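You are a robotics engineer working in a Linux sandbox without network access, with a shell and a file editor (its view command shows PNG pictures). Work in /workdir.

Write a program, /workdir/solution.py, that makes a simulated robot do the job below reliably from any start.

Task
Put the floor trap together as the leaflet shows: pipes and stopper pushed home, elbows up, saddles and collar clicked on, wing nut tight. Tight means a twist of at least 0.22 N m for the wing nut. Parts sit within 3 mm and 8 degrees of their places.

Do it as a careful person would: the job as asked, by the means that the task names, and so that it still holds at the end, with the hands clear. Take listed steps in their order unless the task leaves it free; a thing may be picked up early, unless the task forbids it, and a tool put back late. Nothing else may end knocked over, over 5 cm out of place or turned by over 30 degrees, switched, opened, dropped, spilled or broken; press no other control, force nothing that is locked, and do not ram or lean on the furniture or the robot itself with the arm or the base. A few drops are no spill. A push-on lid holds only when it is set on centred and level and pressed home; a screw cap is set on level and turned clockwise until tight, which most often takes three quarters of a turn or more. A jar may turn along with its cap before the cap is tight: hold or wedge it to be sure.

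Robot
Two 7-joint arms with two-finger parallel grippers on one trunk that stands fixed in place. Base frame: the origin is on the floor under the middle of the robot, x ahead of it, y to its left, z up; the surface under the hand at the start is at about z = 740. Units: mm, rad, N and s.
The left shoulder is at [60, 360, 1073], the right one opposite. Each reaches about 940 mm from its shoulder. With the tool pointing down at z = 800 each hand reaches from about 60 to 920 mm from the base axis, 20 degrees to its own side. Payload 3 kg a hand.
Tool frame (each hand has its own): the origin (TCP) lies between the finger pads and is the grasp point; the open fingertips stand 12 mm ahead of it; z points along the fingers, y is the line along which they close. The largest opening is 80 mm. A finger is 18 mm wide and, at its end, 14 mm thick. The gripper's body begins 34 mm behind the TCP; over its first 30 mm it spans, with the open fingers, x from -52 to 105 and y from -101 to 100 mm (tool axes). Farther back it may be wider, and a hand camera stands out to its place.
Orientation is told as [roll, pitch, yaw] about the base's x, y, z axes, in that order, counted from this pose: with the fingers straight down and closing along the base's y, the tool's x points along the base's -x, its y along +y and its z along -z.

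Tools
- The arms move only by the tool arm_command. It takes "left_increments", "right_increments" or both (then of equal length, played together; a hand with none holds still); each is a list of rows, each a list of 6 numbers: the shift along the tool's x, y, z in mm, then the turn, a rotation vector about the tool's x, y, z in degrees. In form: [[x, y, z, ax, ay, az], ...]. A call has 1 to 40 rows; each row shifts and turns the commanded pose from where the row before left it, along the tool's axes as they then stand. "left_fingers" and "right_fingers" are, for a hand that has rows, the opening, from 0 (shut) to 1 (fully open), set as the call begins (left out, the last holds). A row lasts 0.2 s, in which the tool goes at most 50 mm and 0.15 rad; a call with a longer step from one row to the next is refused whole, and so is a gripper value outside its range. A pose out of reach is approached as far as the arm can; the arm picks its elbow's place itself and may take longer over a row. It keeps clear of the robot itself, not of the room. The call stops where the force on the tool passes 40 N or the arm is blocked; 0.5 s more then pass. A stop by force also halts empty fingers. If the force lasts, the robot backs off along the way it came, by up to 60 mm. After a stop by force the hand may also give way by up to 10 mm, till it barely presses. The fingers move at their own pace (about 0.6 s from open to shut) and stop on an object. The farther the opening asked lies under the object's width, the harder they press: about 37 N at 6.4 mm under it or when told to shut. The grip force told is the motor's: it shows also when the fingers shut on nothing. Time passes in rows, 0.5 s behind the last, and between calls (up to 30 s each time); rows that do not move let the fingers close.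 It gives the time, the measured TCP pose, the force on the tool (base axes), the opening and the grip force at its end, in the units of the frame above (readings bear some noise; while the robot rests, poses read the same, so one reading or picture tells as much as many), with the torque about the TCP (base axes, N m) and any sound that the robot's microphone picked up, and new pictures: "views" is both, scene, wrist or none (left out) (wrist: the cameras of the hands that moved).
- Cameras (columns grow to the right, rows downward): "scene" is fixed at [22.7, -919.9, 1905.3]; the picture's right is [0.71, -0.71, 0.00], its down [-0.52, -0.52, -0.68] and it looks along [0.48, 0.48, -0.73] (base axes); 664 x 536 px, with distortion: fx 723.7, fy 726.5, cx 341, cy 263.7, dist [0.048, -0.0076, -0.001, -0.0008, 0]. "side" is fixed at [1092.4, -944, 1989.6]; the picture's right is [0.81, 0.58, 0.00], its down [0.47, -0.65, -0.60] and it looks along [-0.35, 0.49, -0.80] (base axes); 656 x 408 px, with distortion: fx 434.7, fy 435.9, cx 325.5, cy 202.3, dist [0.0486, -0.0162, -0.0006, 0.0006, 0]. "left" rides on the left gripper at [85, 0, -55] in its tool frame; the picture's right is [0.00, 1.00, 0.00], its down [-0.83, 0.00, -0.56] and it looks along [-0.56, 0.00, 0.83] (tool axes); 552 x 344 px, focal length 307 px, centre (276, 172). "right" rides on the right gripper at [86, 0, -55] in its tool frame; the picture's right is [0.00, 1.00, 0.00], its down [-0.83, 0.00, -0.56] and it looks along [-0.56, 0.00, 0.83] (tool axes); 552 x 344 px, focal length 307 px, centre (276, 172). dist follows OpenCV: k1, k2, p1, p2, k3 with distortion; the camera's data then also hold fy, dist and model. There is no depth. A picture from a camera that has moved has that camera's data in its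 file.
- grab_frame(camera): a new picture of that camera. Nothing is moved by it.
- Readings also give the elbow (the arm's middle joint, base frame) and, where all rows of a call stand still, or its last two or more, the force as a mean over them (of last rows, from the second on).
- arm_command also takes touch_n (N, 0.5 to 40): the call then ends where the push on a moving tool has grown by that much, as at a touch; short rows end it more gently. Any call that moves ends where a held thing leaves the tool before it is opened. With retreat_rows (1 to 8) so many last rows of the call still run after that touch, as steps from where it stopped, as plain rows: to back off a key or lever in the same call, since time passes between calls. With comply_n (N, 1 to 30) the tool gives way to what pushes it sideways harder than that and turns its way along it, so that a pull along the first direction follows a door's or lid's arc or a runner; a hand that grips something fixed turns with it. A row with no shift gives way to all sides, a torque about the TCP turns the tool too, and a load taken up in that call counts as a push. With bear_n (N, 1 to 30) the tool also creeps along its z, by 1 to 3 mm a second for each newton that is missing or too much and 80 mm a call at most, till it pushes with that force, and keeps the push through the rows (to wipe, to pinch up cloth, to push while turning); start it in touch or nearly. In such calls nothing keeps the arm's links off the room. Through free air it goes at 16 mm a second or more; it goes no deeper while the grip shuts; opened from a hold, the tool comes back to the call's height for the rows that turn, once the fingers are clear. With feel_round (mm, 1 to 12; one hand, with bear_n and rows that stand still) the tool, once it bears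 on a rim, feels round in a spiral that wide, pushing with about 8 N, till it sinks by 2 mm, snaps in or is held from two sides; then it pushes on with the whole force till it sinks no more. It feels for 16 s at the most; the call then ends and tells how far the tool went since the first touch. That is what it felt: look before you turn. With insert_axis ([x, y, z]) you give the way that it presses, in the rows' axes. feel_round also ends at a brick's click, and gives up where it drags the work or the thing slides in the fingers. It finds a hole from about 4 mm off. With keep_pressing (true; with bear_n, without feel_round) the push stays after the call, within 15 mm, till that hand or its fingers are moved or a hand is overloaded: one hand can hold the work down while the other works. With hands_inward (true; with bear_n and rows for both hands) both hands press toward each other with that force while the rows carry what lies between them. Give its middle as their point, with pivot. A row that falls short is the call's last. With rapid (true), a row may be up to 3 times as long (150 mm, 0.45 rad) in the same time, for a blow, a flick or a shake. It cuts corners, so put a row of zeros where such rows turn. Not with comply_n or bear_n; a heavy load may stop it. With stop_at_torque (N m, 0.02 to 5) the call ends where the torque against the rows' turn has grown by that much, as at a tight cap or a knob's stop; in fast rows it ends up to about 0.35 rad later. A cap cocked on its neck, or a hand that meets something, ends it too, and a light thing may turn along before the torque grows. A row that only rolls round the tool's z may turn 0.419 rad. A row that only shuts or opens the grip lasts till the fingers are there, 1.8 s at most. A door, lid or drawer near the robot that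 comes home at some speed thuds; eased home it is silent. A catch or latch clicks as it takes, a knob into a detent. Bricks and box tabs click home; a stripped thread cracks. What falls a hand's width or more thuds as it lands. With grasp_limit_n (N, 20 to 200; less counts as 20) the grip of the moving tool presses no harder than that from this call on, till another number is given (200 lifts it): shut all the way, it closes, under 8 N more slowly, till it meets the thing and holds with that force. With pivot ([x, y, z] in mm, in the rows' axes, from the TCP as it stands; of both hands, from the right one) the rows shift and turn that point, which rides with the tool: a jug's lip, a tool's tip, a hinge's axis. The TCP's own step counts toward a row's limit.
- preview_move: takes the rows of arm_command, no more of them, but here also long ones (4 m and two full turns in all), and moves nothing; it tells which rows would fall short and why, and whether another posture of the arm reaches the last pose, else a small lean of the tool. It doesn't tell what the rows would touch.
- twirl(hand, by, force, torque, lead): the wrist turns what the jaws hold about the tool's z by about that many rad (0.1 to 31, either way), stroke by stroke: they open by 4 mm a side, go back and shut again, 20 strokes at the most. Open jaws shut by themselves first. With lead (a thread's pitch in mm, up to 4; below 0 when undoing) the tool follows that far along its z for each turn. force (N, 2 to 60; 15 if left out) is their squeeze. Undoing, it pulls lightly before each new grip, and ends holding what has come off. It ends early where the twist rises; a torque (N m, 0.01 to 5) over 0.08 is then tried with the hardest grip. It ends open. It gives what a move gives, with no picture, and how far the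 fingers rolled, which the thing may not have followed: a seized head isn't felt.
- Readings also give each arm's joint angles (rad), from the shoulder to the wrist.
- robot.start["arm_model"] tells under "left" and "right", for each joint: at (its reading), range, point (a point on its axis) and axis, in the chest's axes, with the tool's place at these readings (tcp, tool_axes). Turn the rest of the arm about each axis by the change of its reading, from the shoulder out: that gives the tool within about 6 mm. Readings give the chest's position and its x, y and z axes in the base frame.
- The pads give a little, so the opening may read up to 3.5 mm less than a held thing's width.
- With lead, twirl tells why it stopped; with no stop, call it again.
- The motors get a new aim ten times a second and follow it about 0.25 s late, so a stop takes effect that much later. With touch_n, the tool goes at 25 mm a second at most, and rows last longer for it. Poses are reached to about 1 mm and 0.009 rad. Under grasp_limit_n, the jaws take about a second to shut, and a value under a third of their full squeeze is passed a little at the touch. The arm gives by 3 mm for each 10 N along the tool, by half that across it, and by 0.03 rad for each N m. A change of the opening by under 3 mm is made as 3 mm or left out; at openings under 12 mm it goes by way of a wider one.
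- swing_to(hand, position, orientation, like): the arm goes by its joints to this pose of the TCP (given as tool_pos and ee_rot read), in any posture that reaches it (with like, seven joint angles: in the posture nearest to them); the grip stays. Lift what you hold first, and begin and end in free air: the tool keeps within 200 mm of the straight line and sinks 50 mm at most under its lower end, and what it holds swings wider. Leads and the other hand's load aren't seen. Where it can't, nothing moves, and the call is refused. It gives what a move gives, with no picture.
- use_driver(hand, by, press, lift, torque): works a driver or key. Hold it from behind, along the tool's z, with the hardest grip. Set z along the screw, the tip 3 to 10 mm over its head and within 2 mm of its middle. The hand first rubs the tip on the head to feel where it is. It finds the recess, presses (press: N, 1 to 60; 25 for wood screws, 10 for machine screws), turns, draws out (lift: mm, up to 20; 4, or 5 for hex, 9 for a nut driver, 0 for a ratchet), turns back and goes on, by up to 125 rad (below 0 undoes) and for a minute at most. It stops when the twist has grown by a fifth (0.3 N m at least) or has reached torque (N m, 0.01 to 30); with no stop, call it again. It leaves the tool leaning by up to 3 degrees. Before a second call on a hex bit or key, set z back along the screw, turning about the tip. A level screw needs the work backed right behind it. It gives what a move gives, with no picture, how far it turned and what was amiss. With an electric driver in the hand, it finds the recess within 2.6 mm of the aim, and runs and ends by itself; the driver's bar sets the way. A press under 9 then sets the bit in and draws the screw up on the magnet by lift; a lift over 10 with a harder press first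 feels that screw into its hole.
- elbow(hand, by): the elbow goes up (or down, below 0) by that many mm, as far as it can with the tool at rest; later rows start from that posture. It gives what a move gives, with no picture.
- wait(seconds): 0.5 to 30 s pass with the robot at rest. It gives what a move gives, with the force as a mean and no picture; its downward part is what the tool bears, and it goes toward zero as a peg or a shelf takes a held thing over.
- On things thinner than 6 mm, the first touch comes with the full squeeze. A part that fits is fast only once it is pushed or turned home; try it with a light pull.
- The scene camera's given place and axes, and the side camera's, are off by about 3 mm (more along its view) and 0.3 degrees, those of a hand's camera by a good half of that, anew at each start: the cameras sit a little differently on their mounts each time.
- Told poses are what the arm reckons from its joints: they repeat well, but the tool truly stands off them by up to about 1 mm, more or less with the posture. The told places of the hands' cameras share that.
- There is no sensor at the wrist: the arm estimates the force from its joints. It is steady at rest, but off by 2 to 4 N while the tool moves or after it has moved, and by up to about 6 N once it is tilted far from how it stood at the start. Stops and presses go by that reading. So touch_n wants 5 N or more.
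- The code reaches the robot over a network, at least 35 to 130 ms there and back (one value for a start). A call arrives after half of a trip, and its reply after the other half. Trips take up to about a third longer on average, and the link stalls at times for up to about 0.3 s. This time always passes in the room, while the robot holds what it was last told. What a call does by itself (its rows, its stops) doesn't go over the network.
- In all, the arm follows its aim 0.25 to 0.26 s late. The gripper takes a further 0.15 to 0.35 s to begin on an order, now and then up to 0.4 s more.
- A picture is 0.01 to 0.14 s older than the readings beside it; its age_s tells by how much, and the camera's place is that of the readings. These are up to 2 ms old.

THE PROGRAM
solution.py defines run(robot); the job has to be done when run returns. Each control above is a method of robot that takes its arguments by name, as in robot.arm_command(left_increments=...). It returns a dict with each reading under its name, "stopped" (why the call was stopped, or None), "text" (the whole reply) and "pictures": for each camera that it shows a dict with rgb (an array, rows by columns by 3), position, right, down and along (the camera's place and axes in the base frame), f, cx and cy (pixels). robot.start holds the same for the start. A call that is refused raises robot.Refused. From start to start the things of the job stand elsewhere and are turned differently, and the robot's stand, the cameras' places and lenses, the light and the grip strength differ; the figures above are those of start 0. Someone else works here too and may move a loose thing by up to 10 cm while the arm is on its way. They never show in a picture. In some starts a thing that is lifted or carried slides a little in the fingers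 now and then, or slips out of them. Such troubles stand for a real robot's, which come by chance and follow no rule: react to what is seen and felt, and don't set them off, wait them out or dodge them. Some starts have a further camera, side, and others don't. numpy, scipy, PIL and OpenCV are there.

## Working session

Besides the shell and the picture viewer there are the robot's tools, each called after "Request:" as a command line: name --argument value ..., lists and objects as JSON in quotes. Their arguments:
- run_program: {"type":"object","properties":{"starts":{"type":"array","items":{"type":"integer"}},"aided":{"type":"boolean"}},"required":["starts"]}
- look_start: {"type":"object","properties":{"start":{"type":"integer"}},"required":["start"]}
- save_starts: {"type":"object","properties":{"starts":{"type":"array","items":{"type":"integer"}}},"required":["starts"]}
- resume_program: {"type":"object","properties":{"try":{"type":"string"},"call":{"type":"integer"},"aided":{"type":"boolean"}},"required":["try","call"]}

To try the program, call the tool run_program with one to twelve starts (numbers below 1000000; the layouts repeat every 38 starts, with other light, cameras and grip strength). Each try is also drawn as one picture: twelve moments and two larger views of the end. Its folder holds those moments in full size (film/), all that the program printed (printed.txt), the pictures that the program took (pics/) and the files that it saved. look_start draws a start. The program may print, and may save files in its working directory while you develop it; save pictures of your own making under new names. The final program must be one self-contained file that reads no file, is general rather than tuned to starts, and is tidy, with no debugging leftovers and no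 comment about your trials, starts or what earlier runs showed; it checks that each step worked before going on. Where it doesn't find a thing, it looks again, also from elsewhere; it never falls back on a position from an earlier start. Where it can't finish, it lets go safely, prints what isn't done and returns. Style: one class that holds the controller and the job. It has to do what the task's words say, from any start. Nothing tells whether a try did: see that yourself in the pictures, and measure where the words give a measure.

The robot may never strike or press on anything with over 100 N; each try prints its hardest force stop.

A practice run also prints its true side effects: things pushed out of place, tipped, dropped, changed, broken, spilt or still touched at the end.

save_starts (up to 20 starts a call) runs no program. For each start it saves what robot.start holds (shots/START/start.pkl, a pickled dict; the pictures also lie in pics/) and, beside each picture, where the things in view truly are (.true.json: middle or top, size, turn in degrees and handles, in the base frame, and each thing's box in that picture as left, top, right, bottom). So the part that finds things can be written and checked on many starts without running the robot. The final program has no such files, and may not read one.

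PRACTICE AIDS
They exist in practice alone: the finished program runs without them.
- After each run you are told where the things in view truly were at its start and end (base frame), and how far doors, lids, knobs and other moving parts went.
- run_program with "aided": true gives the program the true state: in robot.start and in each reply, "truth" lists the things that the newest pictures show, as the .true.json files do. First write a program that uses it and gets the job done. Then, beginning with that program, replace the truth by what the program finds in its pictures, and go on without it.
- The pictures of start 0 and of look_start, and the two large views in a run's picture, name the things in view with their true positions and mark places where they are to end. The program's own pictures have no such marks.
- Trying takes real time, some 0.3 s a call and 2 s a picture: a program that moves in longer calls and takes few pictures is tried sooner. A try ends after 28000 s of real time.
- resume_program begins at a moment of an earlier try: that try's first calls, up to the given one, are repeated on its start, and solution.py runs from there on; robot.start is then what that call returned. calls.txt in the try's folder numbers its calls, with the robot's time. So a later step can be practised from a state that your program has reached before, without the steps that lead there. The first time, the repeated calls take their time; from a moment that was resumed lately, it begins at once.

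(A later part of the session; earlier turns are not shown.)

```bash
cd /workdir && cat src/p6*.py
```

```text
# ---------------------------------------------------------------- room for the hand

FINE, ORIGIN, EXTENT = 2.0, np.array([350.0, -780.0]), (400, 780)  # the grid of the height maps
WIDENINGS = np.r_[2, 4:77:6]  # how far each height map spreads what stands on the table
HEADROOM = np.array([1, 3, 8, 12, 18])  # the margins over the first of them


def relief(solids):
    """Height maps of the table with these solids on it, one for each widening."""
    heights = np.full(EXTENT, TABLE, np.float32)
    for solid in solids:
        eye = solid.at[:3, 3] + 1e5 * Z
        rim = (outline([solid], eye, 10)[0][:, :2] - ORIGIN) / FINE
        (a, c), (b, d) = np.clip([rim.min(0) - 2, rim.max(0) + 4], 0, EXTENT).astype(int)
        rays = lattice(ORIGIN[0] + FINE * np.arange(a, b), ORIGIN[1] + FINE * np.arange(c, d), [TABLE]) - eye
        tops = eye[2] + rays[:, 2] * first_hit([solid], eye, rays, -0.5) - 0.5
        heights[a:b, c:d] = np.maximum(heights[a:b, c:d], tops.reshape(b - a, d - c))
    maps = [heights]
    for step in np.diff(WIDENINGS, prepend=0) / FINE:
        disc = np.hypot(*np.ogrid[-step:step + 1, -step:step + 1]) < step + 0.3
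        maps.append(cv2.dilate(maps[-1], disc.astype(np.uint8)))
    return np.stack(maps[1:])


def cells_under(points):
    return np.moveaxis(np.clip((points[..., :2] - ORIGIN) / FINE + 0.5, 0, np.subtract(EXTENT, 1)).astype(np.int32), -1, 0)


def headroom(ground, points, margins):
    return points[..., 2] - ground[(margins, *cells_under(points))] - HEADROOM[margins]


def crowding(ground, points, margins):
    """A cost for each row of points: endless where one is within its margin, and growing with those within the next."""
    near = np.sum(headroom(ground, points, margins + 1) < 0, -1)
    return np.where(headroom(ground, points, margins).min(-1) < 0, np.inf, np.log1p(near) / 3)


def crust(low, high, spacing=12):
    """Points all over the faces of a box."""
    points = lattice(*(np.linspace(a, b, 2 + int((b - a) / spacing)) for a, b in zip(low, high)))
    return points[np.any(np.isclose(points, low) | np.isclose(points, high), 1)]


def body_points():
    """The gripper's body, the box on its back, the camera and its stalk."""
    body = crust((-17, -101, -100), (17, 101, -34))
    body[:, 0] *= np.interp(body[:, 2], (-100, -34), (1.8, 1))
    return np.vstack([body, crust((-52, -18, -80), (-30, 18, -44)), crust((72, -13, -82), (108, 13, -47)),
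                      np.linspace((25, 0, -88), (75, 0, -64), 5)])


BODY, FINGERS = body_points(), outline(finger_solids(2), -1000 * Z, 6)[0]


def finger_points(width):
    return FINGERS + np.multiply.outer(np.asarray(width) / 2 - 1, np.sign(FINGERS) * Y)


def hand_points(tools, *widths):
    """Points on the hand, with its fingers at each of these widths, and the margin that each needs."""
    points = np.concatenate([np.broadcast_to(BODY, (len(tools), *BODY.shape)), *map(finger_points, widths)], 1)
    return points @ tools[:, :3, :3].transpose(0, 2, 1) + tools[:, None, :3, 3], 1 * (np.arange(points.shape[1]) < len(BODY))


def arm_balls(chain, joints):
    """The middles and radii of balls that fill the last link, the wrist and the forearm."""
    tools, points, axes = forward(chain, joints)
    elbow, wrist, inward = points[:, 3], points[:, 5], -axes[:, 5] * np.sign(chain.points[0, 1])
    middles = [tools[:, :3] @ (0, y, z, 1) for y, z in ((-62, -128), (0, -135), (0, -165), (0, -200), (0, -245))]
    middles += [wrist + inward * out + (elbow - wrist) * back for out, back in
                ((-10, 0), (30, 0), (70, 0), (70, 0.1), (62, 0.2), (50, 0.3), (32, 0.42), (10, 0.55))]
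    return np.stack(middles, 1), np.array([26] + [45] * 4 + [56] * 8)


def arm_room(ground, middles, radii):
    """How far the nearest of each row of balls is from what stands on the table."""
    above = np.maximum(middles[..., 2] - ground[(slice(None), *cells_under(middles))], 0)
    return (np.hypot(above, np.r_[0, WIDENINGS[:-1]][:, None, None]).min(0) - radii).min(-1)


# ---------------------------------------------------------------- choosing grips and ways

SWERVES = np.vstack([lattice((0,), (0, 6, -6, 12, -12, 19, -19), (0, 0.5, -0.5, 1, -1)),
                     lattice((8, -8, 15, -15), (0, 9, -9, 18, -18), (0, 0.7, -0.7))])  # degrees of roll and yaw, and an offset


def grips_of(kind):
    """The tool's poses, in the part's frame, at which shut fingers meet the part at one of its pinches alone."""
    if kind.grips is None:
        grips = [Record(**vars(p), tool=p.frame @ turn(Y, lean) @ DOWN @ turn(Z, flip) @ shift(z=-PAD))
                 for p in kind.pinches for lean in range(0, 360, 5 if kind.slides else 10) for flip in (0, 180)]
        grips = [g for g in grips if distance(kind.solids, apply(g.tool, finger_points(g.width))).min() > -0.8]
        for grip in grips:
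            seen = apply(inverse(grip.tool @ CAMERA), kind.points)
            grip.cost += 1 - np.mean(np.all(np.abs(seen[:, :2]) < seen[:, 2:] * (0.9, 0.56), 1))
        kind.grips = Record(**{name: np.array([getattr(g, name) for g in grips]) for name in ("tool", "width", "opening", "cost")})
    return kind.grips


def similar_grips(kind, index):
    tools = grips_of(kind).tool
    return (norm((tools - tools[index])[:, :3, 3]) < 9) & (norm((tools - tools[index])[:, :3, 2]) < 0.3)


def leaning(tools):
    return np.degrees(np.arccos(np.clip(-tools[..., 2, 2], -1, 1)))


def own_costs(kind, pose):
    """For each grip, the cost of the hand's lean and of its passing the part itself, straight down or up."""
    key = tuple(pose[2, :3].round(2) + 0.0)
    if key not in kind.postures:
        grips, raised = grips_of(kind), shift(*([700, 0, 1000] - pose[:3, 3])) @ pose
        tools = raised @ grips.tool
        costs = crowding(relief(placed(kind.solids, raised)), *hand_points(tools, grips.opening))
        kind.postures[key] = np.where(leaning(tools) < 85, 0.3 * costs + (leaning(tools) / 30) ** 2, np.inf)
    return kind.postures[key]


def tool_costs(chain, tools, ground, *widths):
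    """For each of the tool's poses, the cost of how near the arm comes to its limits and to the things."""
    costs = np.full(len(tools), np.inf)
    near = np.flatnonzero(norm(tools[:, :3] @ (0, 0, -207, 1) - chain.points[0]) < 815)
    for part in np.array_split(near, 1 + len(near) // 500):
        costs[part] = crowding(ground, *hand_points(tools[part], *(width[part] for width in widths)))
    free = np.flatnonzero(np.isfinite(costs))
    for part in np.array_split(free, 1 + len(free) // 1000) if len(free) else ():
        joints, reached = postures(chain, tools[part])
        strain = np.interp(joints[:, 3], (0.58, 0.7, 0.95), (8, 0.75, 0)) + 0.2 * joints[:, 4] ** 2
        room = arm_room(ground, *arm_balls(chain, joints))
        costs[part] += np.where(reached & (room > 1), strain + np.interp(room, (1, 8, 16), (15, 2, 0)), np.inf)
    return costs


def holding_costs(chain, kind, poses, wanted, ground):
    """The cost of holding a part at each of these poses (rows) by each of the wanted grips (columns)."""
    grips = grips_of(kind)
    costs = np.where(wanted, [own_costs(kind, pose) for pose in poses], np.inf)
    row, column = np.nonzero(np.isfinite(costs))
    costs[row, column] += tool_costs(chain, poses[row] @ grips.tool[column], ground, grips.opening[column], grips.width[column])
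    return costs


def cost_of(leg):
    return leg.cost


def cheapest(costs, count=24):
    return np.isfinite(costs) & (np.argsort(np.argsort(costs)) < count)


def swerved(tools, openings, swerve):
    """The tool's poses and openings, askew and off centre. The shutting fingers draw a light part into line."""
    offsets = swerve[2] * (80 - openings) / 2
    turned = turn(Z, swerve[1]) @ tools @ turn(X, swerve[0])
    turned[..., 3] += (tools - turned) @ (0, 0, PAD, 1) + turned[..., 1] * offsets[..., None]
    return turned, openings + 2 * np.abs(offsets)


def taking_costs(chains, kind, pose, ground):
    """The cost of taking a part where it rests, for each swerve, arm and grip; swerves count only where they are needed."""
    grips, own = grips_of(kind), own_costs(kind, pose)
    costs = np.full((len(SWERVES), len(chains), len(own)), np.inf)
    costs[0] = [holding_costs(chain, kind, pose[None], True, ground)[0] for chain in chains]
    if kind.slides and costs.min() > 5:
        ground, able = np.maximum(ground, relief(placed(kind.solids, pose))), np.isfinite(own)
        for row, swerve in zip(costs[1:], SWERVES[1:]):
            if not swerve[0] or costs.min() > 12:
                tools, openings = swerved(pose @ grips.tool[able], grips.opening[able], swerve)
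                extra = own[able] + abs(swerve[0]) / 2 + abs(swerve[1]) / 4 + (openings - grips.opening[able]) / 12
                row[:, able] = [tool_costs(chain, tools, ground, openings) + extra for chain in chains]
    return costs + grips.cost


def seating_costs(chains, goal, ground):
    """The cost of bringing a part home, for each arm, seat and grip."""
    grips, entries = grips_of(goal.kind), shift(*-goal.way * (goal.depth + 8)) @ goal.seats
    level = leaning(goal.seats[:, None] @ grips.tool) <= goal.lean
    seats = [holding_costs(chain, goal.kind, goal.seats, level, ground) for chain in chains]
    entries = [holding_costs(chain, goal.kind, entries, np.isfinite(costs), ground) for chain, costs in zip(chains, seats)]
    return np.maximum(seats, entries) + np.c_[goal.costs] + grips.cost


def stretches(goals):
    """The solids of these goals' parts, both in their seats and just before them."""
    return [solid for goal in goals for back in (0, goal.depth + 8)
            for solid in placed(goal.kind.solids, shift(*-goal.way * back) @ goal.seats[0])]


def gap_to(solids, thing):
    return distance(solids, apply(thing.pose, thing.kind.points)).min()


def best_leg(takes, gives, ends, last):
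    """The cheapest arm, grip and end to bring a part to."""
    totals = takes.min(0)[:, None] + gives
    arm, end, grip = np.unravel_index(totals.argmin(), totals.shape)
    return Record(cost=totals[arm, end, grip], arm=arm, grip=grip, swerve=SWERVES[takes[:, arm, grip].argmin()],
                  end=ends[end], last=last, tow=None)


def detour(chains, kind, takes, gives, stops, ground):
    """The first leg of the cheapest way home by way of one or more of the stops."""
    grips = grips_of(kind)
    rests = np.array([shift(700, 0, TABLE) @ resting for resting in kind.rests[bool(kind.holder):]])
    bare = crowding(relief([]), *hand_points((rests[:, None] @ grips.tool).reshape(-1, 4, 4), np.tile(grips.opening, len(rests))))
    handy = cheapest(np.sum(bare.reshape(len(rests), -1) + [own_costs(kind, pose) for pose in rests], 0) + grips.cost)
    holds = np.array([holding_costs(chain, kind, stops, cheapest(take) | cheapest(give) | handy, ground)
                      for chain, take, give in zip(chains, takes.min(0), gives)]) + 2
    for _ in range(3):
        onward = np.c_[(holds + gives[:, None]).min((0, 2))]
        gives = np.minimum(gives, (holds + onward).min(1) + grips.cost)
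    return best_leg(takes, holds + onward, stops, False)


def free_stops(kind, trap, ground, lies=None, count=14):
    """Poses, spread over the bench, at which a part can be set down clear of all else, on the board or beside it."""
    lies = [yaw @ resting for resting in (kind.rests[bool(kind.holder):] if lies is None else lies) for yaw in turns(Z, 30)]
    if not lies:
        return []
    lies = np.array([shift(*-middle_of(kind, lie)[:2]) @ lie for lie in lies])
    shadows = np.array([apply(lie, kind.points[::3]) * (1, 1, 0) for lie in lies])
    spots = lattice(np.arange(460, 860, 20.0), np.arange(-600, 601, 20.0), [TABLE])
    spots = spots[inset(BENCH, trap, spots) > 72]
    edges = np.array([inset(KINDS["trap"].solids[0], trap, shadows + spot) for spot in spots])
    raised = inset(KINDS["trap"].solids[0], trap, spots) > 0
    spots[:, 2] += BOARD * raised
    fits = np.where(raised[:, None], edges.min(2) > 3, edges.max(2) < -15)
    fits &= [headroom(ground, shadows + spot, 2).min(1) > -HEADROOM[2] - 1 for spot in spots]
    around = np.minimum(spots[:, 2] - ground[(slice(None), *cells_under(spots))], 0).mean(0)
    merit, stops = fits.mean(1) + around / 50 - spots[:, 0] / 500, []
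    for _ in range(count):
        best = np.argmax(np.where(fits.any(1), merit, -np.inf))
        stops += list(shift(*spots[best]) @ lies[fits[best]])
        fits[norm(spots - spots[best]) < 90] = False
    return np.array(stops)


def righting(chains, kind, pose, takes, trap, ground):
    """The leg that tips a fallen part as far towards a way of resting as one grip allows."""
    up = pose[2, :3]
    for share in (0.85, 0.7, 0.55, 0.4):
        lies = [lie(kind, apply(turn(unit(np.cross(up, aim)), share * angle(up, aim)), up)) for aim in kind.rests[:, 2, :3]]
        stops = free_stops(kind, trap, ground, lies, 6)
        holds = np.array([holding_costs(chain, kind, stops, np.isfinite(take), ground) for chain, take in zip(chains, takes.min(0))])
        leg = best_leg(takes, holds + np.c_[off_rest(kind, stops)] / 10, stops, False)
        if leg.cost < 40:
            break
    return leg


def hauling(chains, ring, thing, ground):
    """Where to set a ring over a part, and by how much to draw it then so that a hand gets at the part."""
    points, middle = apply(thing.pose, thing.kind.points), middle_of(thing.kind, thing.pose)
    spots = lattice(*[np.arange(-28, 29, 2.0)] * 2, [0]) + (*middle[:2], points[:, 2].min() + 5)
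    spots = spots[norm((points[::3] - spots[:, None])[..., :2]).max(1) < 48]
    around, best = np.maximum(ground, relief(placed(thing.kind.solids, thing.pose))), Record(cost=np.inf)
    for length, way in product((150, 115), turns(Z, 15)[:, :3, 0]) if len(spots) else ():
        track = np.vstack([ring.points[::4] + gone * way for gone in np.linspace(0, length, 6)])
        clear = spots[headroom(ground, track + spots[:, None], 0).min(1) > 0]
        if len(clear):
            ends, drawn = shift(*clear[np.argmax(clear @ way)]) @ turns(Z, 20), shift(*(length - 10) * way) @ thing.pose
            costs = np.array([holding_costs(chain, ring, ends, True, around) for chain in chains])
            costs += [holding_costs(chain, ring, shift(*length * way) @ ends, np.isfinite(cost), ground) for chain, cost in zip(chains, costs)]
            if costs.min() < best.cost:
                costs += taking_costs(chains, thing.kind, drawn, ground).min()
                best = min(best, Record(cost=costs.min(), costs=costs, ends=ends, haul=length * way, load=thing), key=cost_of)
    return best


def pressing(chains, goal, pose, ground):
    """The arm and the tool's pose with which the fingertips touch a part at its anvil, and what that costs."""
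    around = shift(*(pose - goal.seats[0])[:3, 3]) @ goal.seats @ shift(*goal.anvil)
    tools = np.array([at @ turn(Y, lean) @ DOWN @ flip for at in around for lean in range(-60, 61, 15) for flip in turns(Z, 180)])
    tools = np.array([tool @ shift(-9 * np.sign((goal.way @ tool[:3, 0]).round(1)), 0, -12) for tool in tools])
    spread = np.full(len(tools), float(goal.spread))
    costs = [tool_costs(chain, shift(*-6 * goal.way) @ tools, ground, spread) for chain in chains]
    costs += angle(tools[:, :3, 2], goal.way) / 30
    arm, best = np.unravel_index(costs.argmin(), costs.shape)
    return Record(arm=arm, tool=tools[best], cost=costs[arm, best])
```

```bash
cd /workdir && sed -n 1,330p src/p7*.py
```

```text
# ---------------------------------------------------------------- the controller and the job

HOVER = 100.0  # how far over a grip the hand looks at the part
FOUND, SURE = 0.45, 0.66  # the scores at which a thing counts as seen, and as seen beyond doubt
PITCH, TWIST = 1.25, 0.6  # the nut's thread in mm, and the torque reading in N m that leaves it surely tight
SURVEY = [(540, 420, 1080, 0, 18), (720, 480, 1070, 0, 15), (720, 500, 1060, -90, 10), (690, 250, 1060, 75, 10),
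          (720, 130, 1070, 0, 15), (540, 120, 1080, 0, 18)]  # x, y, z, yaw and pitch of the left hand; the right mirrors it


class Setback(Exception):
    """A move went wrong in a way that a new look and another try may mend."""


class Mishap(Setback):
    """A setback by which other things may have been moved: a part fell, or the hand met something."""


class Impasse(Exception):
    """The job cannot go on."""


class FloorTrap:
    """Finds the trap and its parts with the hands' cameras and puts them together in the leaflet's order."""

    def __init__(self, robot):
        self.robot, self.readings = robot, dict(robot.start)
        self.arms = [Record(hand=hand, side=side, chain=arm_chain(robot.start, hand), bias=np.eye(4), pads=np.eye(4),
                            mount=np.zeros(6), wood=None, held=None, grip=None, width=0.0, parked=False)
                     for hand, side in (("right", -1), ("left", 1))]
        self.chains = [arm.chain for arm in self.arms]
        for arm in self.arms:
            arm.aim = self.told(arm)
        self.trap, self.goals, self.last, self.snapped, self.doubtful = None, leaflet_steps(), None, False, []
        self.fixed, self.things = [box(420, 1100, -700, 700, 0, TABLE + 200)], []
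        self.ground = relief(self.fixed)

    # ------------------------------------------------------------ readings and plain moves

    def reading(self, arm, name):
        return np.array(self.readings[f"{arm.hand}_{name}"])

    def told(self, arm):
        pose = shift(*self.reading(arm, "tool_pos"))
        pose[:3, :3] = Rotation.from_euler("xyz", self.reading(arm, "ee_rot")).as_matrix()
        return pose @ DOWN

    def tool(self, arm):
        """Where the fingers truly are."""
        return arm.bias @ self.told(arm) @ arm.pads

    def aimed(self, arm):
        """Where the fingers are told to be."""
        return arm.bias @ arm.aim @ arm.pads

    def command(self, arm, name, **arguments):
        """Makes one call; tells whether it ran to its end."""
        self.readings.update(getattr(self.robot, name)(**arguments))
        arm.parked = False
        sounds = [line for line in self.readings["text"].split("\n") if line.startswith("heard")]
        self.snapped |= any("snap" in line or "click" in line for line in sounds)
        whole = not self.readings["stopped"] and "out of reach" not in self.readings["text"]
        if not whole:
            arm.aim = self.told(arm)
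        left = "left the tool" in (self.readings["stopped"] or "")
        if arm.held and (left or self.reading(arm, "gripper_width") < max(2.0, 0.5 * arm.width)):
            thing, arm.held = arm.held, None
            thing.pose, thing.lost = self.tool(arm) @ inverse(arm.grip), True
            raise Mishap(f"the {thing.name} slipped out of the fingers")
        return whole

    def move(self, arm, *poses, pace=40.0, spin=8.0, **options):
        """Leads the fingers straight from pose to pose, by so many mm and degrees a row; tells whether they got there."""
        rows = []
        for pose in poses:
            start = arm.aim
            whole = difference(start, inverse(arm.bias) @ pose @ inverse(arm.pads))
            count = int(np.ceil(max(norm(whole[:3]) / pace, norm(whole[3:]) / spin, 1)))
            for share in np.arange(1, count + 1) / count:
                row = difference(arm.aim, start @ nudge(share * whole))
                rows.append([*row[:3].round(1).tolist(), *row[3:].round(2).tolist()])
                arm.aim = arm.aim @ nudge(rows[-1])
        return all(self.command(arm, "arm_command", **{f"{arm.hand}_increments": rows[k:k + 40]}, **options)
                   for k in range(0, len(rows), 40))

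    def glide(self, arm, *poses, **options):
        """A move that nothing should be in the way of."""
        if not self.move(arm, *poses, **options):
            raise Mishap(f"the {arm.hand} hand did not get through")

    def fingers(self, arm, opening):
        rows = {f"{arm.hand}_increments": [[0.0] * 6] * 4, f"{arm.hand}_fingers": float(opening) / 80}
        self.command(arm, "arm_command", **rows)

    def lift(self, arm, height):
        self.glide(arm, shift(z=height) @ self.aimed(arm), pace=20)

    def descend(self, arm, pose):
        """Takes the hand sideways till it is over a pose, and then gently down to it."""
        self.glide(arm, shift(z=max(0, self.aimed(arm)[2, 3] - pose[2, 3])) @ pose, pose, pace=5, touch_n=12)

    def release(self, arm, opening):
        """Takes the strain off the part and lets go of it."""
        thing, arm.held = arm.held, None
        thing.pose = self.tool(arm) @ inverse(arm.grip)
        self.move(arm, self.tool(arm))
        self.fingers(arm, opening)

    def travel(self, arm, target):
        for other in self.arms:
            if other is not arm:
                self.park(other)
        self.cruise(arm, target)

    def cruise(self, arm, target):
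        """Takes the hand up, over all that is known along a way that its joints can follow, and down to a pose."""
        arm.aim = self.told(arm)
        start, shares = self.tool(arm), np.linspace(0, 1, 18)
        posture = postures(arm.chain, [target])[0][0]
        joints = np.linspace(self.reading(arm, "joint angles"), posture, len(shares))
        tools = forward(arm.chain, joints)[0]
        misses = np.linspace(difference(tools[0], start), difference(tools[-1], target), len(shares))
        tools = tools @ np.array([nudge(miss) for miss in misses])
        points = hand_points(tools, np.full(len(tools), self.reading(arm, "gripper_width")))[0]
        if arm.held:
            points = np.concatenate([points, [apply(tool @ inverse(arm.grip), arm.held.kind.points) for tool in tools]], 1)
        balls, radii = arm_balls(arm.chain, joints)
        room = np.min([headroom(self.ground, points, 4).min(1) - 8, points[..., 2].min(1) - TABLE - 60,
                       (balls[..., 2] - radii - self.ground[(-2, *cells_under(balls))]).min(1) - 10], 0)
        needed = np.pad(np.maximum(tools[:, 2, 3] - room, np.interp(shares, (0, 1), (start[2, 3], target[2, 3]))), 1, "edge")
        tools[:, 2, 3] = np.minimum(np.maximum.accumulate(needed)[2:], np.maximum.accumulate(needed[::-1])[:1:-1])
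        self.glide(arm, *tools)
        self.straighten(arm)
        self.glide(arm, target, pace=25)

    def straighten(self, arm):
        """Brings the elbow to where the planner takes it to be."""
        joints, reached = postures(arm.chain, [arm.aim])
        if reached[0] and np.abs(joints[0] - self.reading(arm, "joint angles")).max() > 0.2:
            angles = Rotation.from_matrix((arm.aim @ DOWN)[:3, :3]).as_euler("xyz")
            with suppress(self.robot.Refused):
                self.command(arm, "swing_to", hand=arm.hand, position=arm.aim[:3, 3].tolist(), orientation=angles.tolist(),
                             like=joints[0].tolist())

    def park(self, arm):
        if not arm.parked:
            self.cruise(arm, shift(380, 500 * arm.side, 1090) @ DOWN)
            arm.parked = True

    # ------------------------------------------------------------ looking

    def look(self, arm):
        picture = self.robot.grab_frame(camera=arm.hand)["pictures"][arm.hand]
        view = make_view(picture, self.tool(arm), self.reading(arm, "gripper_width"))
        view.pose, view.wood = arm.bias @ view.told @ nudge(arm.mount), arm.wood
        return view

    def looks(self, arm, tools):
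        """Pictures from those of these poses that the hand gets to."""
        views = []
        for tool, reached in zip(tools, postures(arm.chain, tools)[1]):
            with suppress(Setback):
                if reached:
                    self.travel(arm, tool)
                    views.append(self.look(arm))
        return views

    def overview(self, arm, offset=0.0):
        return self.looks(arm, [shift(x + offset, arm.side * (y + offset), z) @ turn(Z, arm.side * yaw + offset) @ turn(Y, pitch) @ DOWN
                                for x, y, z, yaw, pitch in SURVEY])

    def circle(self, arm, point, away, yaws):
        """Pictures of a point from several sides, each with the hand as upright as its reach allows."""
        outward = unit(np.cross(point - arm.chain.points[0], Z))
        tools = []
        for yaw in yaws:
            tries = [turn(outward, lean) @ turn(Z, arm.side * yaw) @ DOWN for lean in (0, 15, 30, 45)]
            tries = np.array([shift(*(point - apply(tool @ CAMERA, away * Z))) @ tool for tool in tries])
            costs = tool_costs(arm.chain, tries, self.ground + 25, np.full(len(tries), 80.0))
            tools += [tool for tool, cost in zip(tries, costs) if cost < 4][:1]
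        return self.looks(arm, tools) if tools else []

    def solids(self, *without):
        return [s for t in self.things if not t.lost and all(t is not w for w in without) for s in placed(t.kind.solids, t.pose)]

    def scenery(self, *without):
        """What may hide a part: the trap without its board, and the other things."""
        return placed(KINDS["trap"].solids[1:], self.trap) + self.solids(*without)

    def map_without(self, *things):
        self.ground = relief(self.fixed + self.solids(*things))
        return self.ground

    def find_trap(self):
        """Finds the trap and, by looking at it from all round, how each camera and each hand truly sits."""
        for arm in self.arms:
            self.park(arm)
        views = {arm.hand: [] for arm in self.arms}
        for offset in (0, 30, -30):
            for arm in self.arms:
                views[arm.hand] += self.overview(arm, offset)
                self.park(arm)
                arm.wood = wood_tones(views[arm.hand])
                for view in views[arm.hand]:
                    view.wood = arm.wood
            found = search(KINDS["trap"], sum(views.values(), []), [], {0: np.ones(CELLS, bool)})
            if found and found[0].score > 0.22:
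                break
        else:
            raise Setback("the trap is nowhere to be seen")
        rough = found[0].pose
        self.ground = relief([box(-200, 200, -600, 600, 0, 80, rough), box(-60, 60, -60, 60, 0, 170, rough),
                              box(200, 470, -330, 380, 0, 255, rough @ shift(90))])
        for arm in self.arms:
            views[arm.hand] += self.circle(arm, apply(rough, 50 * Z), 290, (70, 20, -35, -90, -135, -180))
            arm.mount, seen = calibrate(views[arm.hand], rough)
            self.park(arm)
            arm.pads = pad_offset(views[arm.hand])
            self.trap = shift(z=TABLE + BOARD - seen[2, 3]) @ seen if self.trap is None else self.trap
            arm.bias = self.trap @ inverse(seen)
            for view in views[arm.hand]:
                view.pose, view.fingers = arm.bias @ view.pose, placed(view.fingers, arm.bias)
        self.fixed = placed(KINDS["trap"].solids, self.trap)
        for goal in self.goals:
            goal.seats, goal.way = self.trap @ goal.seats, self.trap[:3, :3] @ goal.way
        return sum(views.values(), [])

    def search(self, kind, views, count=1, fallen=False, near=None):
        """Where these views show things of a kind on the bench or the board, anywhere or near a point."""
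        on_board = inset(KINDS["trap"].solids[0], self.trap, SPOTS)
        allowed = (inset(BENCH, self.trap, SPOTS) > 0) & (SPOTS[..., 0] < 1020 if near is None else norm(SPOTS - near) < 220)
        return search(kind, views, self.scenery(), {0: allowed & (on_board < 25), BOARD: allowed & (on_board > -10)}, count, fallen)

    def take_stock(self):
        views = self.find_trap()
        self.things = [Record(name=name, kind=kind, pose=None, lost=True, loose=bool(kind.pinches), judged=None, sought=0, shunned=0)
                       for name, kind in KINDS.items() if name != "trap" for _ in range(kind.count)]
        for least, kind in product((SURE - 0.1, FOUND), KINDS.values()):
            while lost := [thing for thing in self.things if thing.kind is kind and thing.lost]:
                places = [found for found in self.search(kind, views, len(lost)) if found.score > least]
                for thing, found in zip(lost, places):
                    thing.pose, thing.lost = found.pose, False
                if not places:
                    break
        for thing in self.things:
            if not thing.lost and np.allclose(thing.pose[2], (shift(z=TABLE) @ thing.kind.rests[0])[2]):
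                self.fixed += placed(thing.kind.holder, thing.pose @ inverse(thing.kind.rests[0]))
        if self.things[0].lost:
            self.fixed.append(box(290, 470, -330, 380, 0, 255, self.trap))

    def surround(self, point):
        """Close pictures of a point from all round."""
        arm = self.arms[int(point[1] > 0)]
        self.map_without()
        self.fingers(arm, 80)
        return self.circle(arm, point, 330, (60, -20, -100, -170))

    def seek(self, thing):
        """Looks for a lost part: closely where it was, and then where a look over the whole bench suggests."""
        kind, guess, fallen, fits = thing.kind, thing.pose, thing.pose is not None, [Record(score=0)]
        for offset in (30, -30, 0):
            if guess is not None:
                point = middle_of(kind, guess) * (1, 1, 0) + (TABLE + 15) * Z
                if views := self.surround(point):
                    fits += [refine(kind, guess, views, self.scenery(), True), *self.search(kind, views, 1, True, point)]
            found = max(fits, key=lambda fit: fit.score)
            if found.score > SURE or not offset:
                break
            self.map_without()
            views = [view for arm in self.arms for view in self.overview(arm, offset)]
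            guess = next((place.pose for place in self.search(kind, views, 1, fallen)), None)
        thing.sought += 1
        if found.score > FOUND:
            twins = found.pose @ kind.twins
            thing.pose, thing.lost, thing.sought = twins[off_rest(kind, twins).argmin()], False, 0

    def review(self):
        """Looks over the whole bench, and counts each loose part that no longer lies as it did as lost."""
        self.map_without()
        views = [view for arm in self.arms for view in self.overview(arm)]
        for thing in self.loose(self.trap[:3, 3]):
            found = settle(thing.kind, thing.pose, views, self.scenery(thing), 2)
            thing.lost = found.score < SURE - 0.1 or norm(found.moved[:3]) > 4

    # ------------------------------------------------------------ handling

    def take(self, thing, leg):
        """Looks at a part from over its grip, twice on the way down, and takes it, unless that needs a new plan."""
        arm, grips, planned = self.arms[leg.arm], grips_of(thing.kind), thing.pose
        grip, others = grips.tool[leg.grip], self.scenery(thing)
        self.map_without()
        tool, opening = swerved(thing.pose @ grip, grips.opening[leg.grip], leg.swerve)
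        self.fingers(arm, opening)
        self.travel(arm, shift(z=HOVER) @ tool)
        for height in (40, 0):
            view = self.look(arm)
            found = settle(thing.kind, thing.pose, [view], others, 2.5)
            if height:
                found = max(found, refine(thing.kind, thing.pose, [view], others), key=lambda fit: fit.score + 0.1 * (fit is found))
            if found.score < FOUND:
                thing.lost = True
                raise Setback(f"the {thing.name} is not where it was")
            thing.pose = nearest_twin(thing.kind, found.pose, planned)
            change = difference(planned @ grip, thing.pose @ grip)
            if norm(change[:3]) > 8 or norm(change[3:]) > 10:
                return False
            self.descend(arm, shift(z=height) @ swerved(thing.pose @ grip, grips.opening[leg.grip], leg.swerve)[0])
        self.fingers(arm, 0)
        width = self.reading(arm, "gripper_width")
        if not -4.5 < width - grips.width[leg.grip] < 2.5:
            self.fingers(arm, opening)
            raise Setback(f"the fingers missed the {thing.name}")
        arm.held, arm.grip, arm.width, arm.opening = thing, grip, width, grips.opening[leg.grip]
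        self.map_without(thing)
        self.lift(arm, 25)
        return True

    def see_held(self, arm, view):
        """Finds out how the part sits in the fingers."""
        kind, tool = arm.held.kind, self.tool(arm)
        fits = [fit(kind.solids, tool @ inverse(arm.grip), tool @ shift(z=PAD), leeway, [view])
                for leeway in ([1.5, 0.4, 1.5, 0.5, 2, 1], [6, 0.5, 6, 1.5, 12, 4])]
        found = fits[int(fits[1].quality * fits[1].seen > 1.25 * fits[0].quality * fits[0].seen + 4)]
        if found.quality > 0.3:
            arm.grip = inverse(found.pose) @ tool

    def see_seat(self, arm, view, seat):
        """The shift of the trap around a seat, as this view shows it."""
        solids = placed(KINDS["trap"].solids, self.trap) + self.solids(*(thing for thing in self.things if thing.loose))
```

```bash
cd /workdir && sed -n 331,640p src/p7*.py
```

```text
        near = [solid for solid in solids if distance([solid], seat[None, :3, 3])[0] < 90]
        held = placed(arm.held.kind.solids, self.tool(arm) @ inverse(arm.grip))
        found = fit(near, np.eye(4), seat, [0.8, 0.8, 0.5, 0, 0, 0], [view], held + solids)
        return found.pose if found.quality > 0.3 and found.seen > 60 else np.eye(4)

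    def set_down(self, arm, pose):
        """Lowers the held part till it touches and lets go; if it may come to rest otherwise, it counts as lost."""
        thing = arm.held
        self.travel(arm, shift(z=40) @ pose @ arm.grip)
        self.see_held(arm, self.look(arm))
        end = pose @ arm.grip
        if self.move(arm, shift(z=40) @ end, shift(z=8) @ end, pace=5, touch_n=12):
            self.move(arm, shift(z=-3) @ end, pace=1, touch_n=5)
        thing.lost = self.ahead(arm, -Z, end) > 4 or off_rest(thing.kind, pose) > 5
        self.release(arm, arm.opening)
        thing.pose = pose
        self.lift(arm, 60)

    def haul(self, arm, leg):
        """Sets the held collar over a part that no hand gets at, draws the part nearer, and puts the collar back."""
        self.travel(arm, shift(z=60) @ leg.end @ arm.grip)
        self.see_held(arm, self.look(arm))
        self.descend(arm, leg.end @ arm.grip)
        self.move(arm, shift(*leg.tow.haul) @ self.aimed(arm), pace=4, touch_n=12)
        leg.tow.load.pose = shift(*leg.tow.haul) @ leg.tow.load.pose
        self.lift(arm, 70)
        self.map_without(arm.held)
        leg.tow.load.lost = True
        self.set_down(arm, arm.held.pose)

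    def line_up(self, arm, goal, seat):
        """Brings a part before its seat, and returns the seat as it shows from there."""
        back, seen = shift(*-goal.way * (goal.depth + 8)), seat
        self.travel(arm, shift(z=60) @ back @ seat @ arm.grip)
        for _ in range(2):
            view = self.look(arm)
            self.see_held(arm, view)
            seen = self.see_seat(arm, view, seen) @ seat
            self.descend(arm, back @ seen @ arm.grip)
        return seen

    def ahead(self, arm, way, end):
        """How far the fingers still have to go, along a way, to a pose."""
        return (end[:3, 3] - self.tool(arm)[:3, 3]) @ way

    def enter(self, arm, goal, end):
        """Slides a part in till it is nearly home, feeling round where it meets the rim; backs off if it doesn't go in."""
        self.move(arm, shift(*-goal.way * 2.5 * bool(goal.force)) @ end, pace=2, touch_n=10)
        if self.ahead(arm, goal.way, end) > 4.5 and not self.snapped:
            self.command(arm, "arm_command", **{f"{arm.hand}_increments": [[0.0] * 6] * 3}, bear_n=8, feel_round=4,
                         insert_axis=(goal.way @ self.told(arm)[:3, :3]).tolist())
            arm.aim = self.told(arm)
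        ahead = self.ahead(arm, goal.way, end)
        if self.snapped or ahead < min(goal.depth / 2, 7):
            return True
        self.move(arm, shift(*-goal.way * (goal.depth + 8 - ahead)) @ self.tool(arm), pace=4)
        return False

    def push(self, arm, way, end, most):
        """Pushes, a little harder each time, till something snaps, the force is reached or the fingers slide past the end."""
        idle = min(self.reading(arm, "wrist_force") @ way, 2)
        for _ in range(30):
            if self.snapped or idle - self.reading(arm, "wrist_force") @ way >= most or self.ahead(arm, way, end) < -4:
                break
            if not self.move(arm, shift(*1.2 * way) @ self.aimed(arm)):
                break

    def screw(self, arm, height):
        """Turns the nut down from this height of the fingers, in half turns with a new grip for each, till it is tight."""
        thing, grip, lowest = arm.held, arm.grip, self.trap[2, 3] + 168.5
        sense = np.sign(arm.chain.axes[6] @ arm.chain.tool[:3, 2])
        stroke = 90 + sense * np.degrees(arm.chain.limits[6].mean() - self.reading(arm, "joint angles")[6])

        def roll(degrees, rise=0.0, **options):
            nut, shares = self.aimed(arm) @ inverse(grip), np.linspace(0, 1, 2 + int(abs(degrees) / 20))[1:]
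            return self.move(arm, *(shift(*nut[:3, 3]) @ turn(Z, -share * degrees) @ shift(*share * rise * Z - nut[:3, 3])
                                    @ nut @ grip for share in shares), spin=20, **options)

        for _ in range(30):
            sink = min(PITCH * stroke / 360, height - lowest)
            if stroke > 10 and not roll(stroke, -sink, stop_at_torque=0.35):
                for _ in range(24):
                    roll(4)
                    self.command(arm, "wait", seconds=0.5)
                    if self.reading(arm, "wrist_torque")[2] > TWIST:
                        return True
            arm.held, stroke, height = None, 180, height - sink
            self.fingers(arm, 58)
            roll(-stroke, height - self.aimed(arm)[2, 3])
            self.fingers(arm, 0)
            arm.held = thing
        return False

    def press(self, arm, thing, goal):
        """Presses a part home with the fingertips; returns the arm that is over it afterwards."""
        plan = pressing(self.chains, goal, thing.pose, self.map_without())
        if np.isfinite(plan.cost):
            arm, start = self.arms[plan.arm], shift(*-10 * goal.way) @ plan.tool
            self.fingers(arm, goal.spread)
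            self.travel(arm, shift(z=40) @ start)
            self.descend(arm, start)
            self.move(arm, plan.tool, pace=2, touch_n=7)
            self.push(arm, goal.way, shift(*goal.depth / 2 * goal.way) @ plan.tool, 34 if goal.snaps else max(goal.force, 12) + 6)
            self.move(arm, start, pace=5)
            self.lift(arm, 70)
        return arm

    def shortfall(self, arm, thing, goal, home):
        """Looks how far a part that was let go is from home. One that is not on its way in counts as loose again."""
        kind, others = thing.kind, self.scenery(thing)
        for closely in (False, True):
            views = self.surround(home[:3, 3]) if closely else [self.look(arm)]
            found = fit(kind.solids, thing.pose, thing.pose, [2 + 3 * closely] * 6, views, others)
            offset = home[:3, 3] - found.pose[:3, 3]
            short = offset @ goal.way
            if found.quality > 0.33 and norm(offset - short * goal.way) < 3.5 and short < 0.7 * goal.depth + 2:
                thing.pose = found.pose if short > 1.5 else thing.pose
                return short
        thing.loose = thing.lost = True
        raise Setback(f"the {thing.name} is not in its place")

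    def fit_in(self, arm, goal, seat):
        """Brings the held part home and lets go of it; tells whether it is fast there."""
        thing, home, self.snapped = arm.held, shift(z=-goal.drop) @ seat, False
        for _ in range(3):
            end = self.line_up(arm, goal, seat) @ arm.grip
            if self.enter(arm, goal, end):
                break
        else:
            raise Setback(f"the {goal.name} does not go in")
        if goal.force:
            self.push(arm, goal.way, end, goal.force)
        threaded = goal.anvil is None
        tight = threaded and self.screw(arm, end[2, 3])
        self.release(arm, 58 if threaded else arm.opening)
        thing.pose[:3, 3], thing.loose = home[:3, 3], False
        self.lift(arm, 70)
        for presses in range(3):
            if tight or goal.snaps and self.snapped:
                thing.pose = home
                return True
            if self.shortfall(arm, thing, goal, home) < (2.8 if presses else 1.6) and not (goal.snaps or threaded):
                return True
            if threaded or presses == 2:
                return False
            arm = self.press(arm, thing, goal)

    # ------------------------------------------------------------ the job

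    def loose(self, point, name=None):
        """The parts that lie about, of one kind or of any, the nearest to a point first."""
        things = [thing for thing in self.things if thing.loose and not thing.lost and name in (None, thing.name)]
        return sorted(things, key=lambda thing: norm(middle_of(thing.kind, thing.pose)[:2] - point[:2]))

    def takes(self, thing, *without):
        return taking_costs(self.chains, thing.kind, thing.pose, self.map_without(thing, *without)) + thing.shunned

    def aside(self, thing, *without):
        """The leg to a stop where a part is in no one's way and can still be taken when the rest is built."""
        takes = self.takes(thing, *without)
        later = relief(self.fixed + self.solids(thing) + stretches(self.goals))
        stops = [stop for stop in free_stops(thing.kind, self.trap, later)
                 if norm(stop[:2, 3] - thing.pose[:2, 3]) > 80 and norm(stop[:2, 3] - self.trap[:2, 3]) > 240]
        if not stops or not np.isfinite(takes).any():
            return Record(cost=np.inf)
        goal = next(goal for goal in self.goals if goal.kind is thing.kind)
        return detour(self.chains, thing.kind, takes, seating_costs(self.chains, goal, self.ground).min(1), np.array(stops), later)

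    def route(self, thing, ends, costs, *without):
        """The next leg of a part's way to one of these ends: the last, if that is easy, or else one to a stop."""
        takes = self.takes(thing, *without)
        leg = best_leg(takes, costs, ends, True)
        if leg.cost > 7 and np.isfinite(takes).any() and len(stops := free_stops(thing.kind, self.trap, self.ground)):
            leg = min(leg, detour(self.chains, thing.kind, takes, costs.min(1), stops, self.ground), key=cost_of)
        return leg

    def homeward(self, thing, goal, *without):
        return self.route(thing, goal.seats, seating_costs(self.chains, goal, self.map_without(thing, *without)), *without)

    def in_the_way(self):
        """A part that a pipe would run into, or that would be hard to take once the trap is built, if there is one."""
        built = self.fixed + self.solids(*self.loose(self.trap[:3, 3]))
        for thing in self.loose(self.trap[:3, 3]):
            gap = gap_to(stretches(self.goals), thing)
            if thing.kind is not self.goals[0].kind and thing.judged is not thing.pose and gap < 150:
                last = max(k for k, goal in enumerate(self.goals) if goal.kind is thing.kind)
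                before = [s for goal in self.goals[:last] for s in placed(goal.kind.solids, goal.seats[0])]
                now, then = (taking_costs(self.chains, thing.kind, thing.pose, relief(built + more)).min() for more in ([], before))
                if gap < 8 or then > max(min(now, 18) + 2, 5):
                    return thing
                thing.judged = thing.pose
        return None

    def unblock(self, thing, planner):
        """The part to move next and its leg: this part, a neighbour that keeps the hand from it, or the collar to fetch it."""
        leg = planner(thing)
        if leg.cost > 40 and off_rest(thing.kind, thing.pose) > 20:
            leg = min(leg, righting(self.chains, thing.kind, thing.pose, self.takes(thing), self.trap, self.ground), key=cost_of)
        if leg.cost > 25:
            for other in self.loose(middle_of(thing.kind, thing.pose))[1:4]:
                if planner(thing, other).cost < min(leg.cost - 15, 99) and np.isfinite((away := self.aside(other)).cost):
                    return other, away
        if leg.cost > 40:
            for collar in self.loose(self.trap[:3, 3], "collar"):
                tow = hauling(self.chains, collar.kind, thing, self.map_without(collar, thing))
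                if tow.cost < leg.cost and (way := self.route(collar, tow.ends, tow.costs)).cost < leg.cost:
                    way.tow, way.last = tow if way.last else None, False
                    return collar, way
        return thing, leg

    def choose(self, goal):
        """The part to move next, and its leg."""
        while thing := self.in_the_way():
            chosen, leg = self.unblock(thing, self.aside)
            if np.isfinite(leg.cost):
                return chosen, leg
            thing.judged = thing.pose
        options, things = [], sorted(self.loose(goal.seats[0, :3, 3], goal.name), key=lambda thing: thing is not self.last)
        for thing in [thing for thing in things if gap_to(stretches([goal]), thing) < 8] or things:
            options.append((thing, self.homeward(thing, goal)))
            if options[-1][1].cost < 25:
                return options[-1]
        thing = min(options, key=lambda option: option[1].cost)[0]
        chosen, leg = self.unblock(thing, lambda part, *more: self.homeward(part, goal, *more))
        if not np.isfinite(leg.cost):
            raise Impasse(f"no grip leads the {goal.name} to its place")
        return chosen, leg

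    def advance(self, goal):
        """Carries out one leg towards a goal; tells whether the goal is reached."""
        for thing in self.things:
            needed = thing.kind is goal.kind and not self.loose(goal.seats[0, :3, 3], goal.name)
            if thing.loose and thing.lost and thing.sought <= needed:
                self.seek(thing)
        if not self.loose(goal.seats[0, :3, 3], goal.name):
            raise Impasse(f"no {goal.name} is to be seen")
        thing, leg = self.choose(goal)
        self.last = thing
        try:
            if not self.take(thing, leg):
                return False
            if leg.tow:
                self.haul(self.arms[leg.arm], leg)
            elif not leg.last:
                self.set_down(self.arms[leg.arm], leg.end)
            elif not self.fit_in(self.arms[leg.arm], goal, leg.end):
                self.doubtful.append(goal.name)
        except Setback:
            if not thing.lost:
                thing.shunned = thing.shunned + 4 * similar_grips(thing.kind, leg.grip)
                thing.lost = thing.loose and self.arms[leg.arm].held is None
            raise
        return leg.last

    def recover(self):
        """Sets down what is held, where it was taken or else where it is, and raises the hands."""
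        for arm in self.arms:
            for place in ("where it was", "where it is"):
                try:
                    if arm.held and place == "where it was":
                        self.set_down(arm, arm.held.pose)
                    elif arm.held:
                        self.move(arm, shift(z=TABLE - self.tool(arm)[2, 3]) @ self.tool(arm), pace=5, touch_n=8)
                        arm.held.lost = True
                        self.release(arm, arm.opening)
                    if self.tool(arm)[2, 3] < TABLE + 200:
                        arm.aim = self.told(arm)
                        self.lift(arm, 60)
                    break
                except Setback as setback:
                    print(f"While backing off, {setback}.")

    def achieve(self, goal):
        for _ in range(16):
            try:
                if self.advance(goal):
                    return
            except Setback as setback:
                print(f"Trying again: {setback}.")
                self.recover()
                if isinstance(setback, Mishap):
                    self.review()
        raise Impasse(f"the {goal.name} could not be fitted")

    def assemble(self):
        try:
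            self.take_stock()
            while self.goals:
                self.achieve(self.goals[0])
                self.goals.pop(0)
        except (Setback, Impasse) as reason:
            print(f"Stopping: {reason}.")
        for arm in self.arms:
            with suppress(Setback):
                self.park(arm)
        undone = [f"{name} (not surely fast)" for name in self.doubtful] + [goal.name for goal in self.goals]
        print("Not done: " + ", ".join(undone) if undone else "The floor trap is put together.")


def run(robot):
    FloorTrap(robot).assemble()
```

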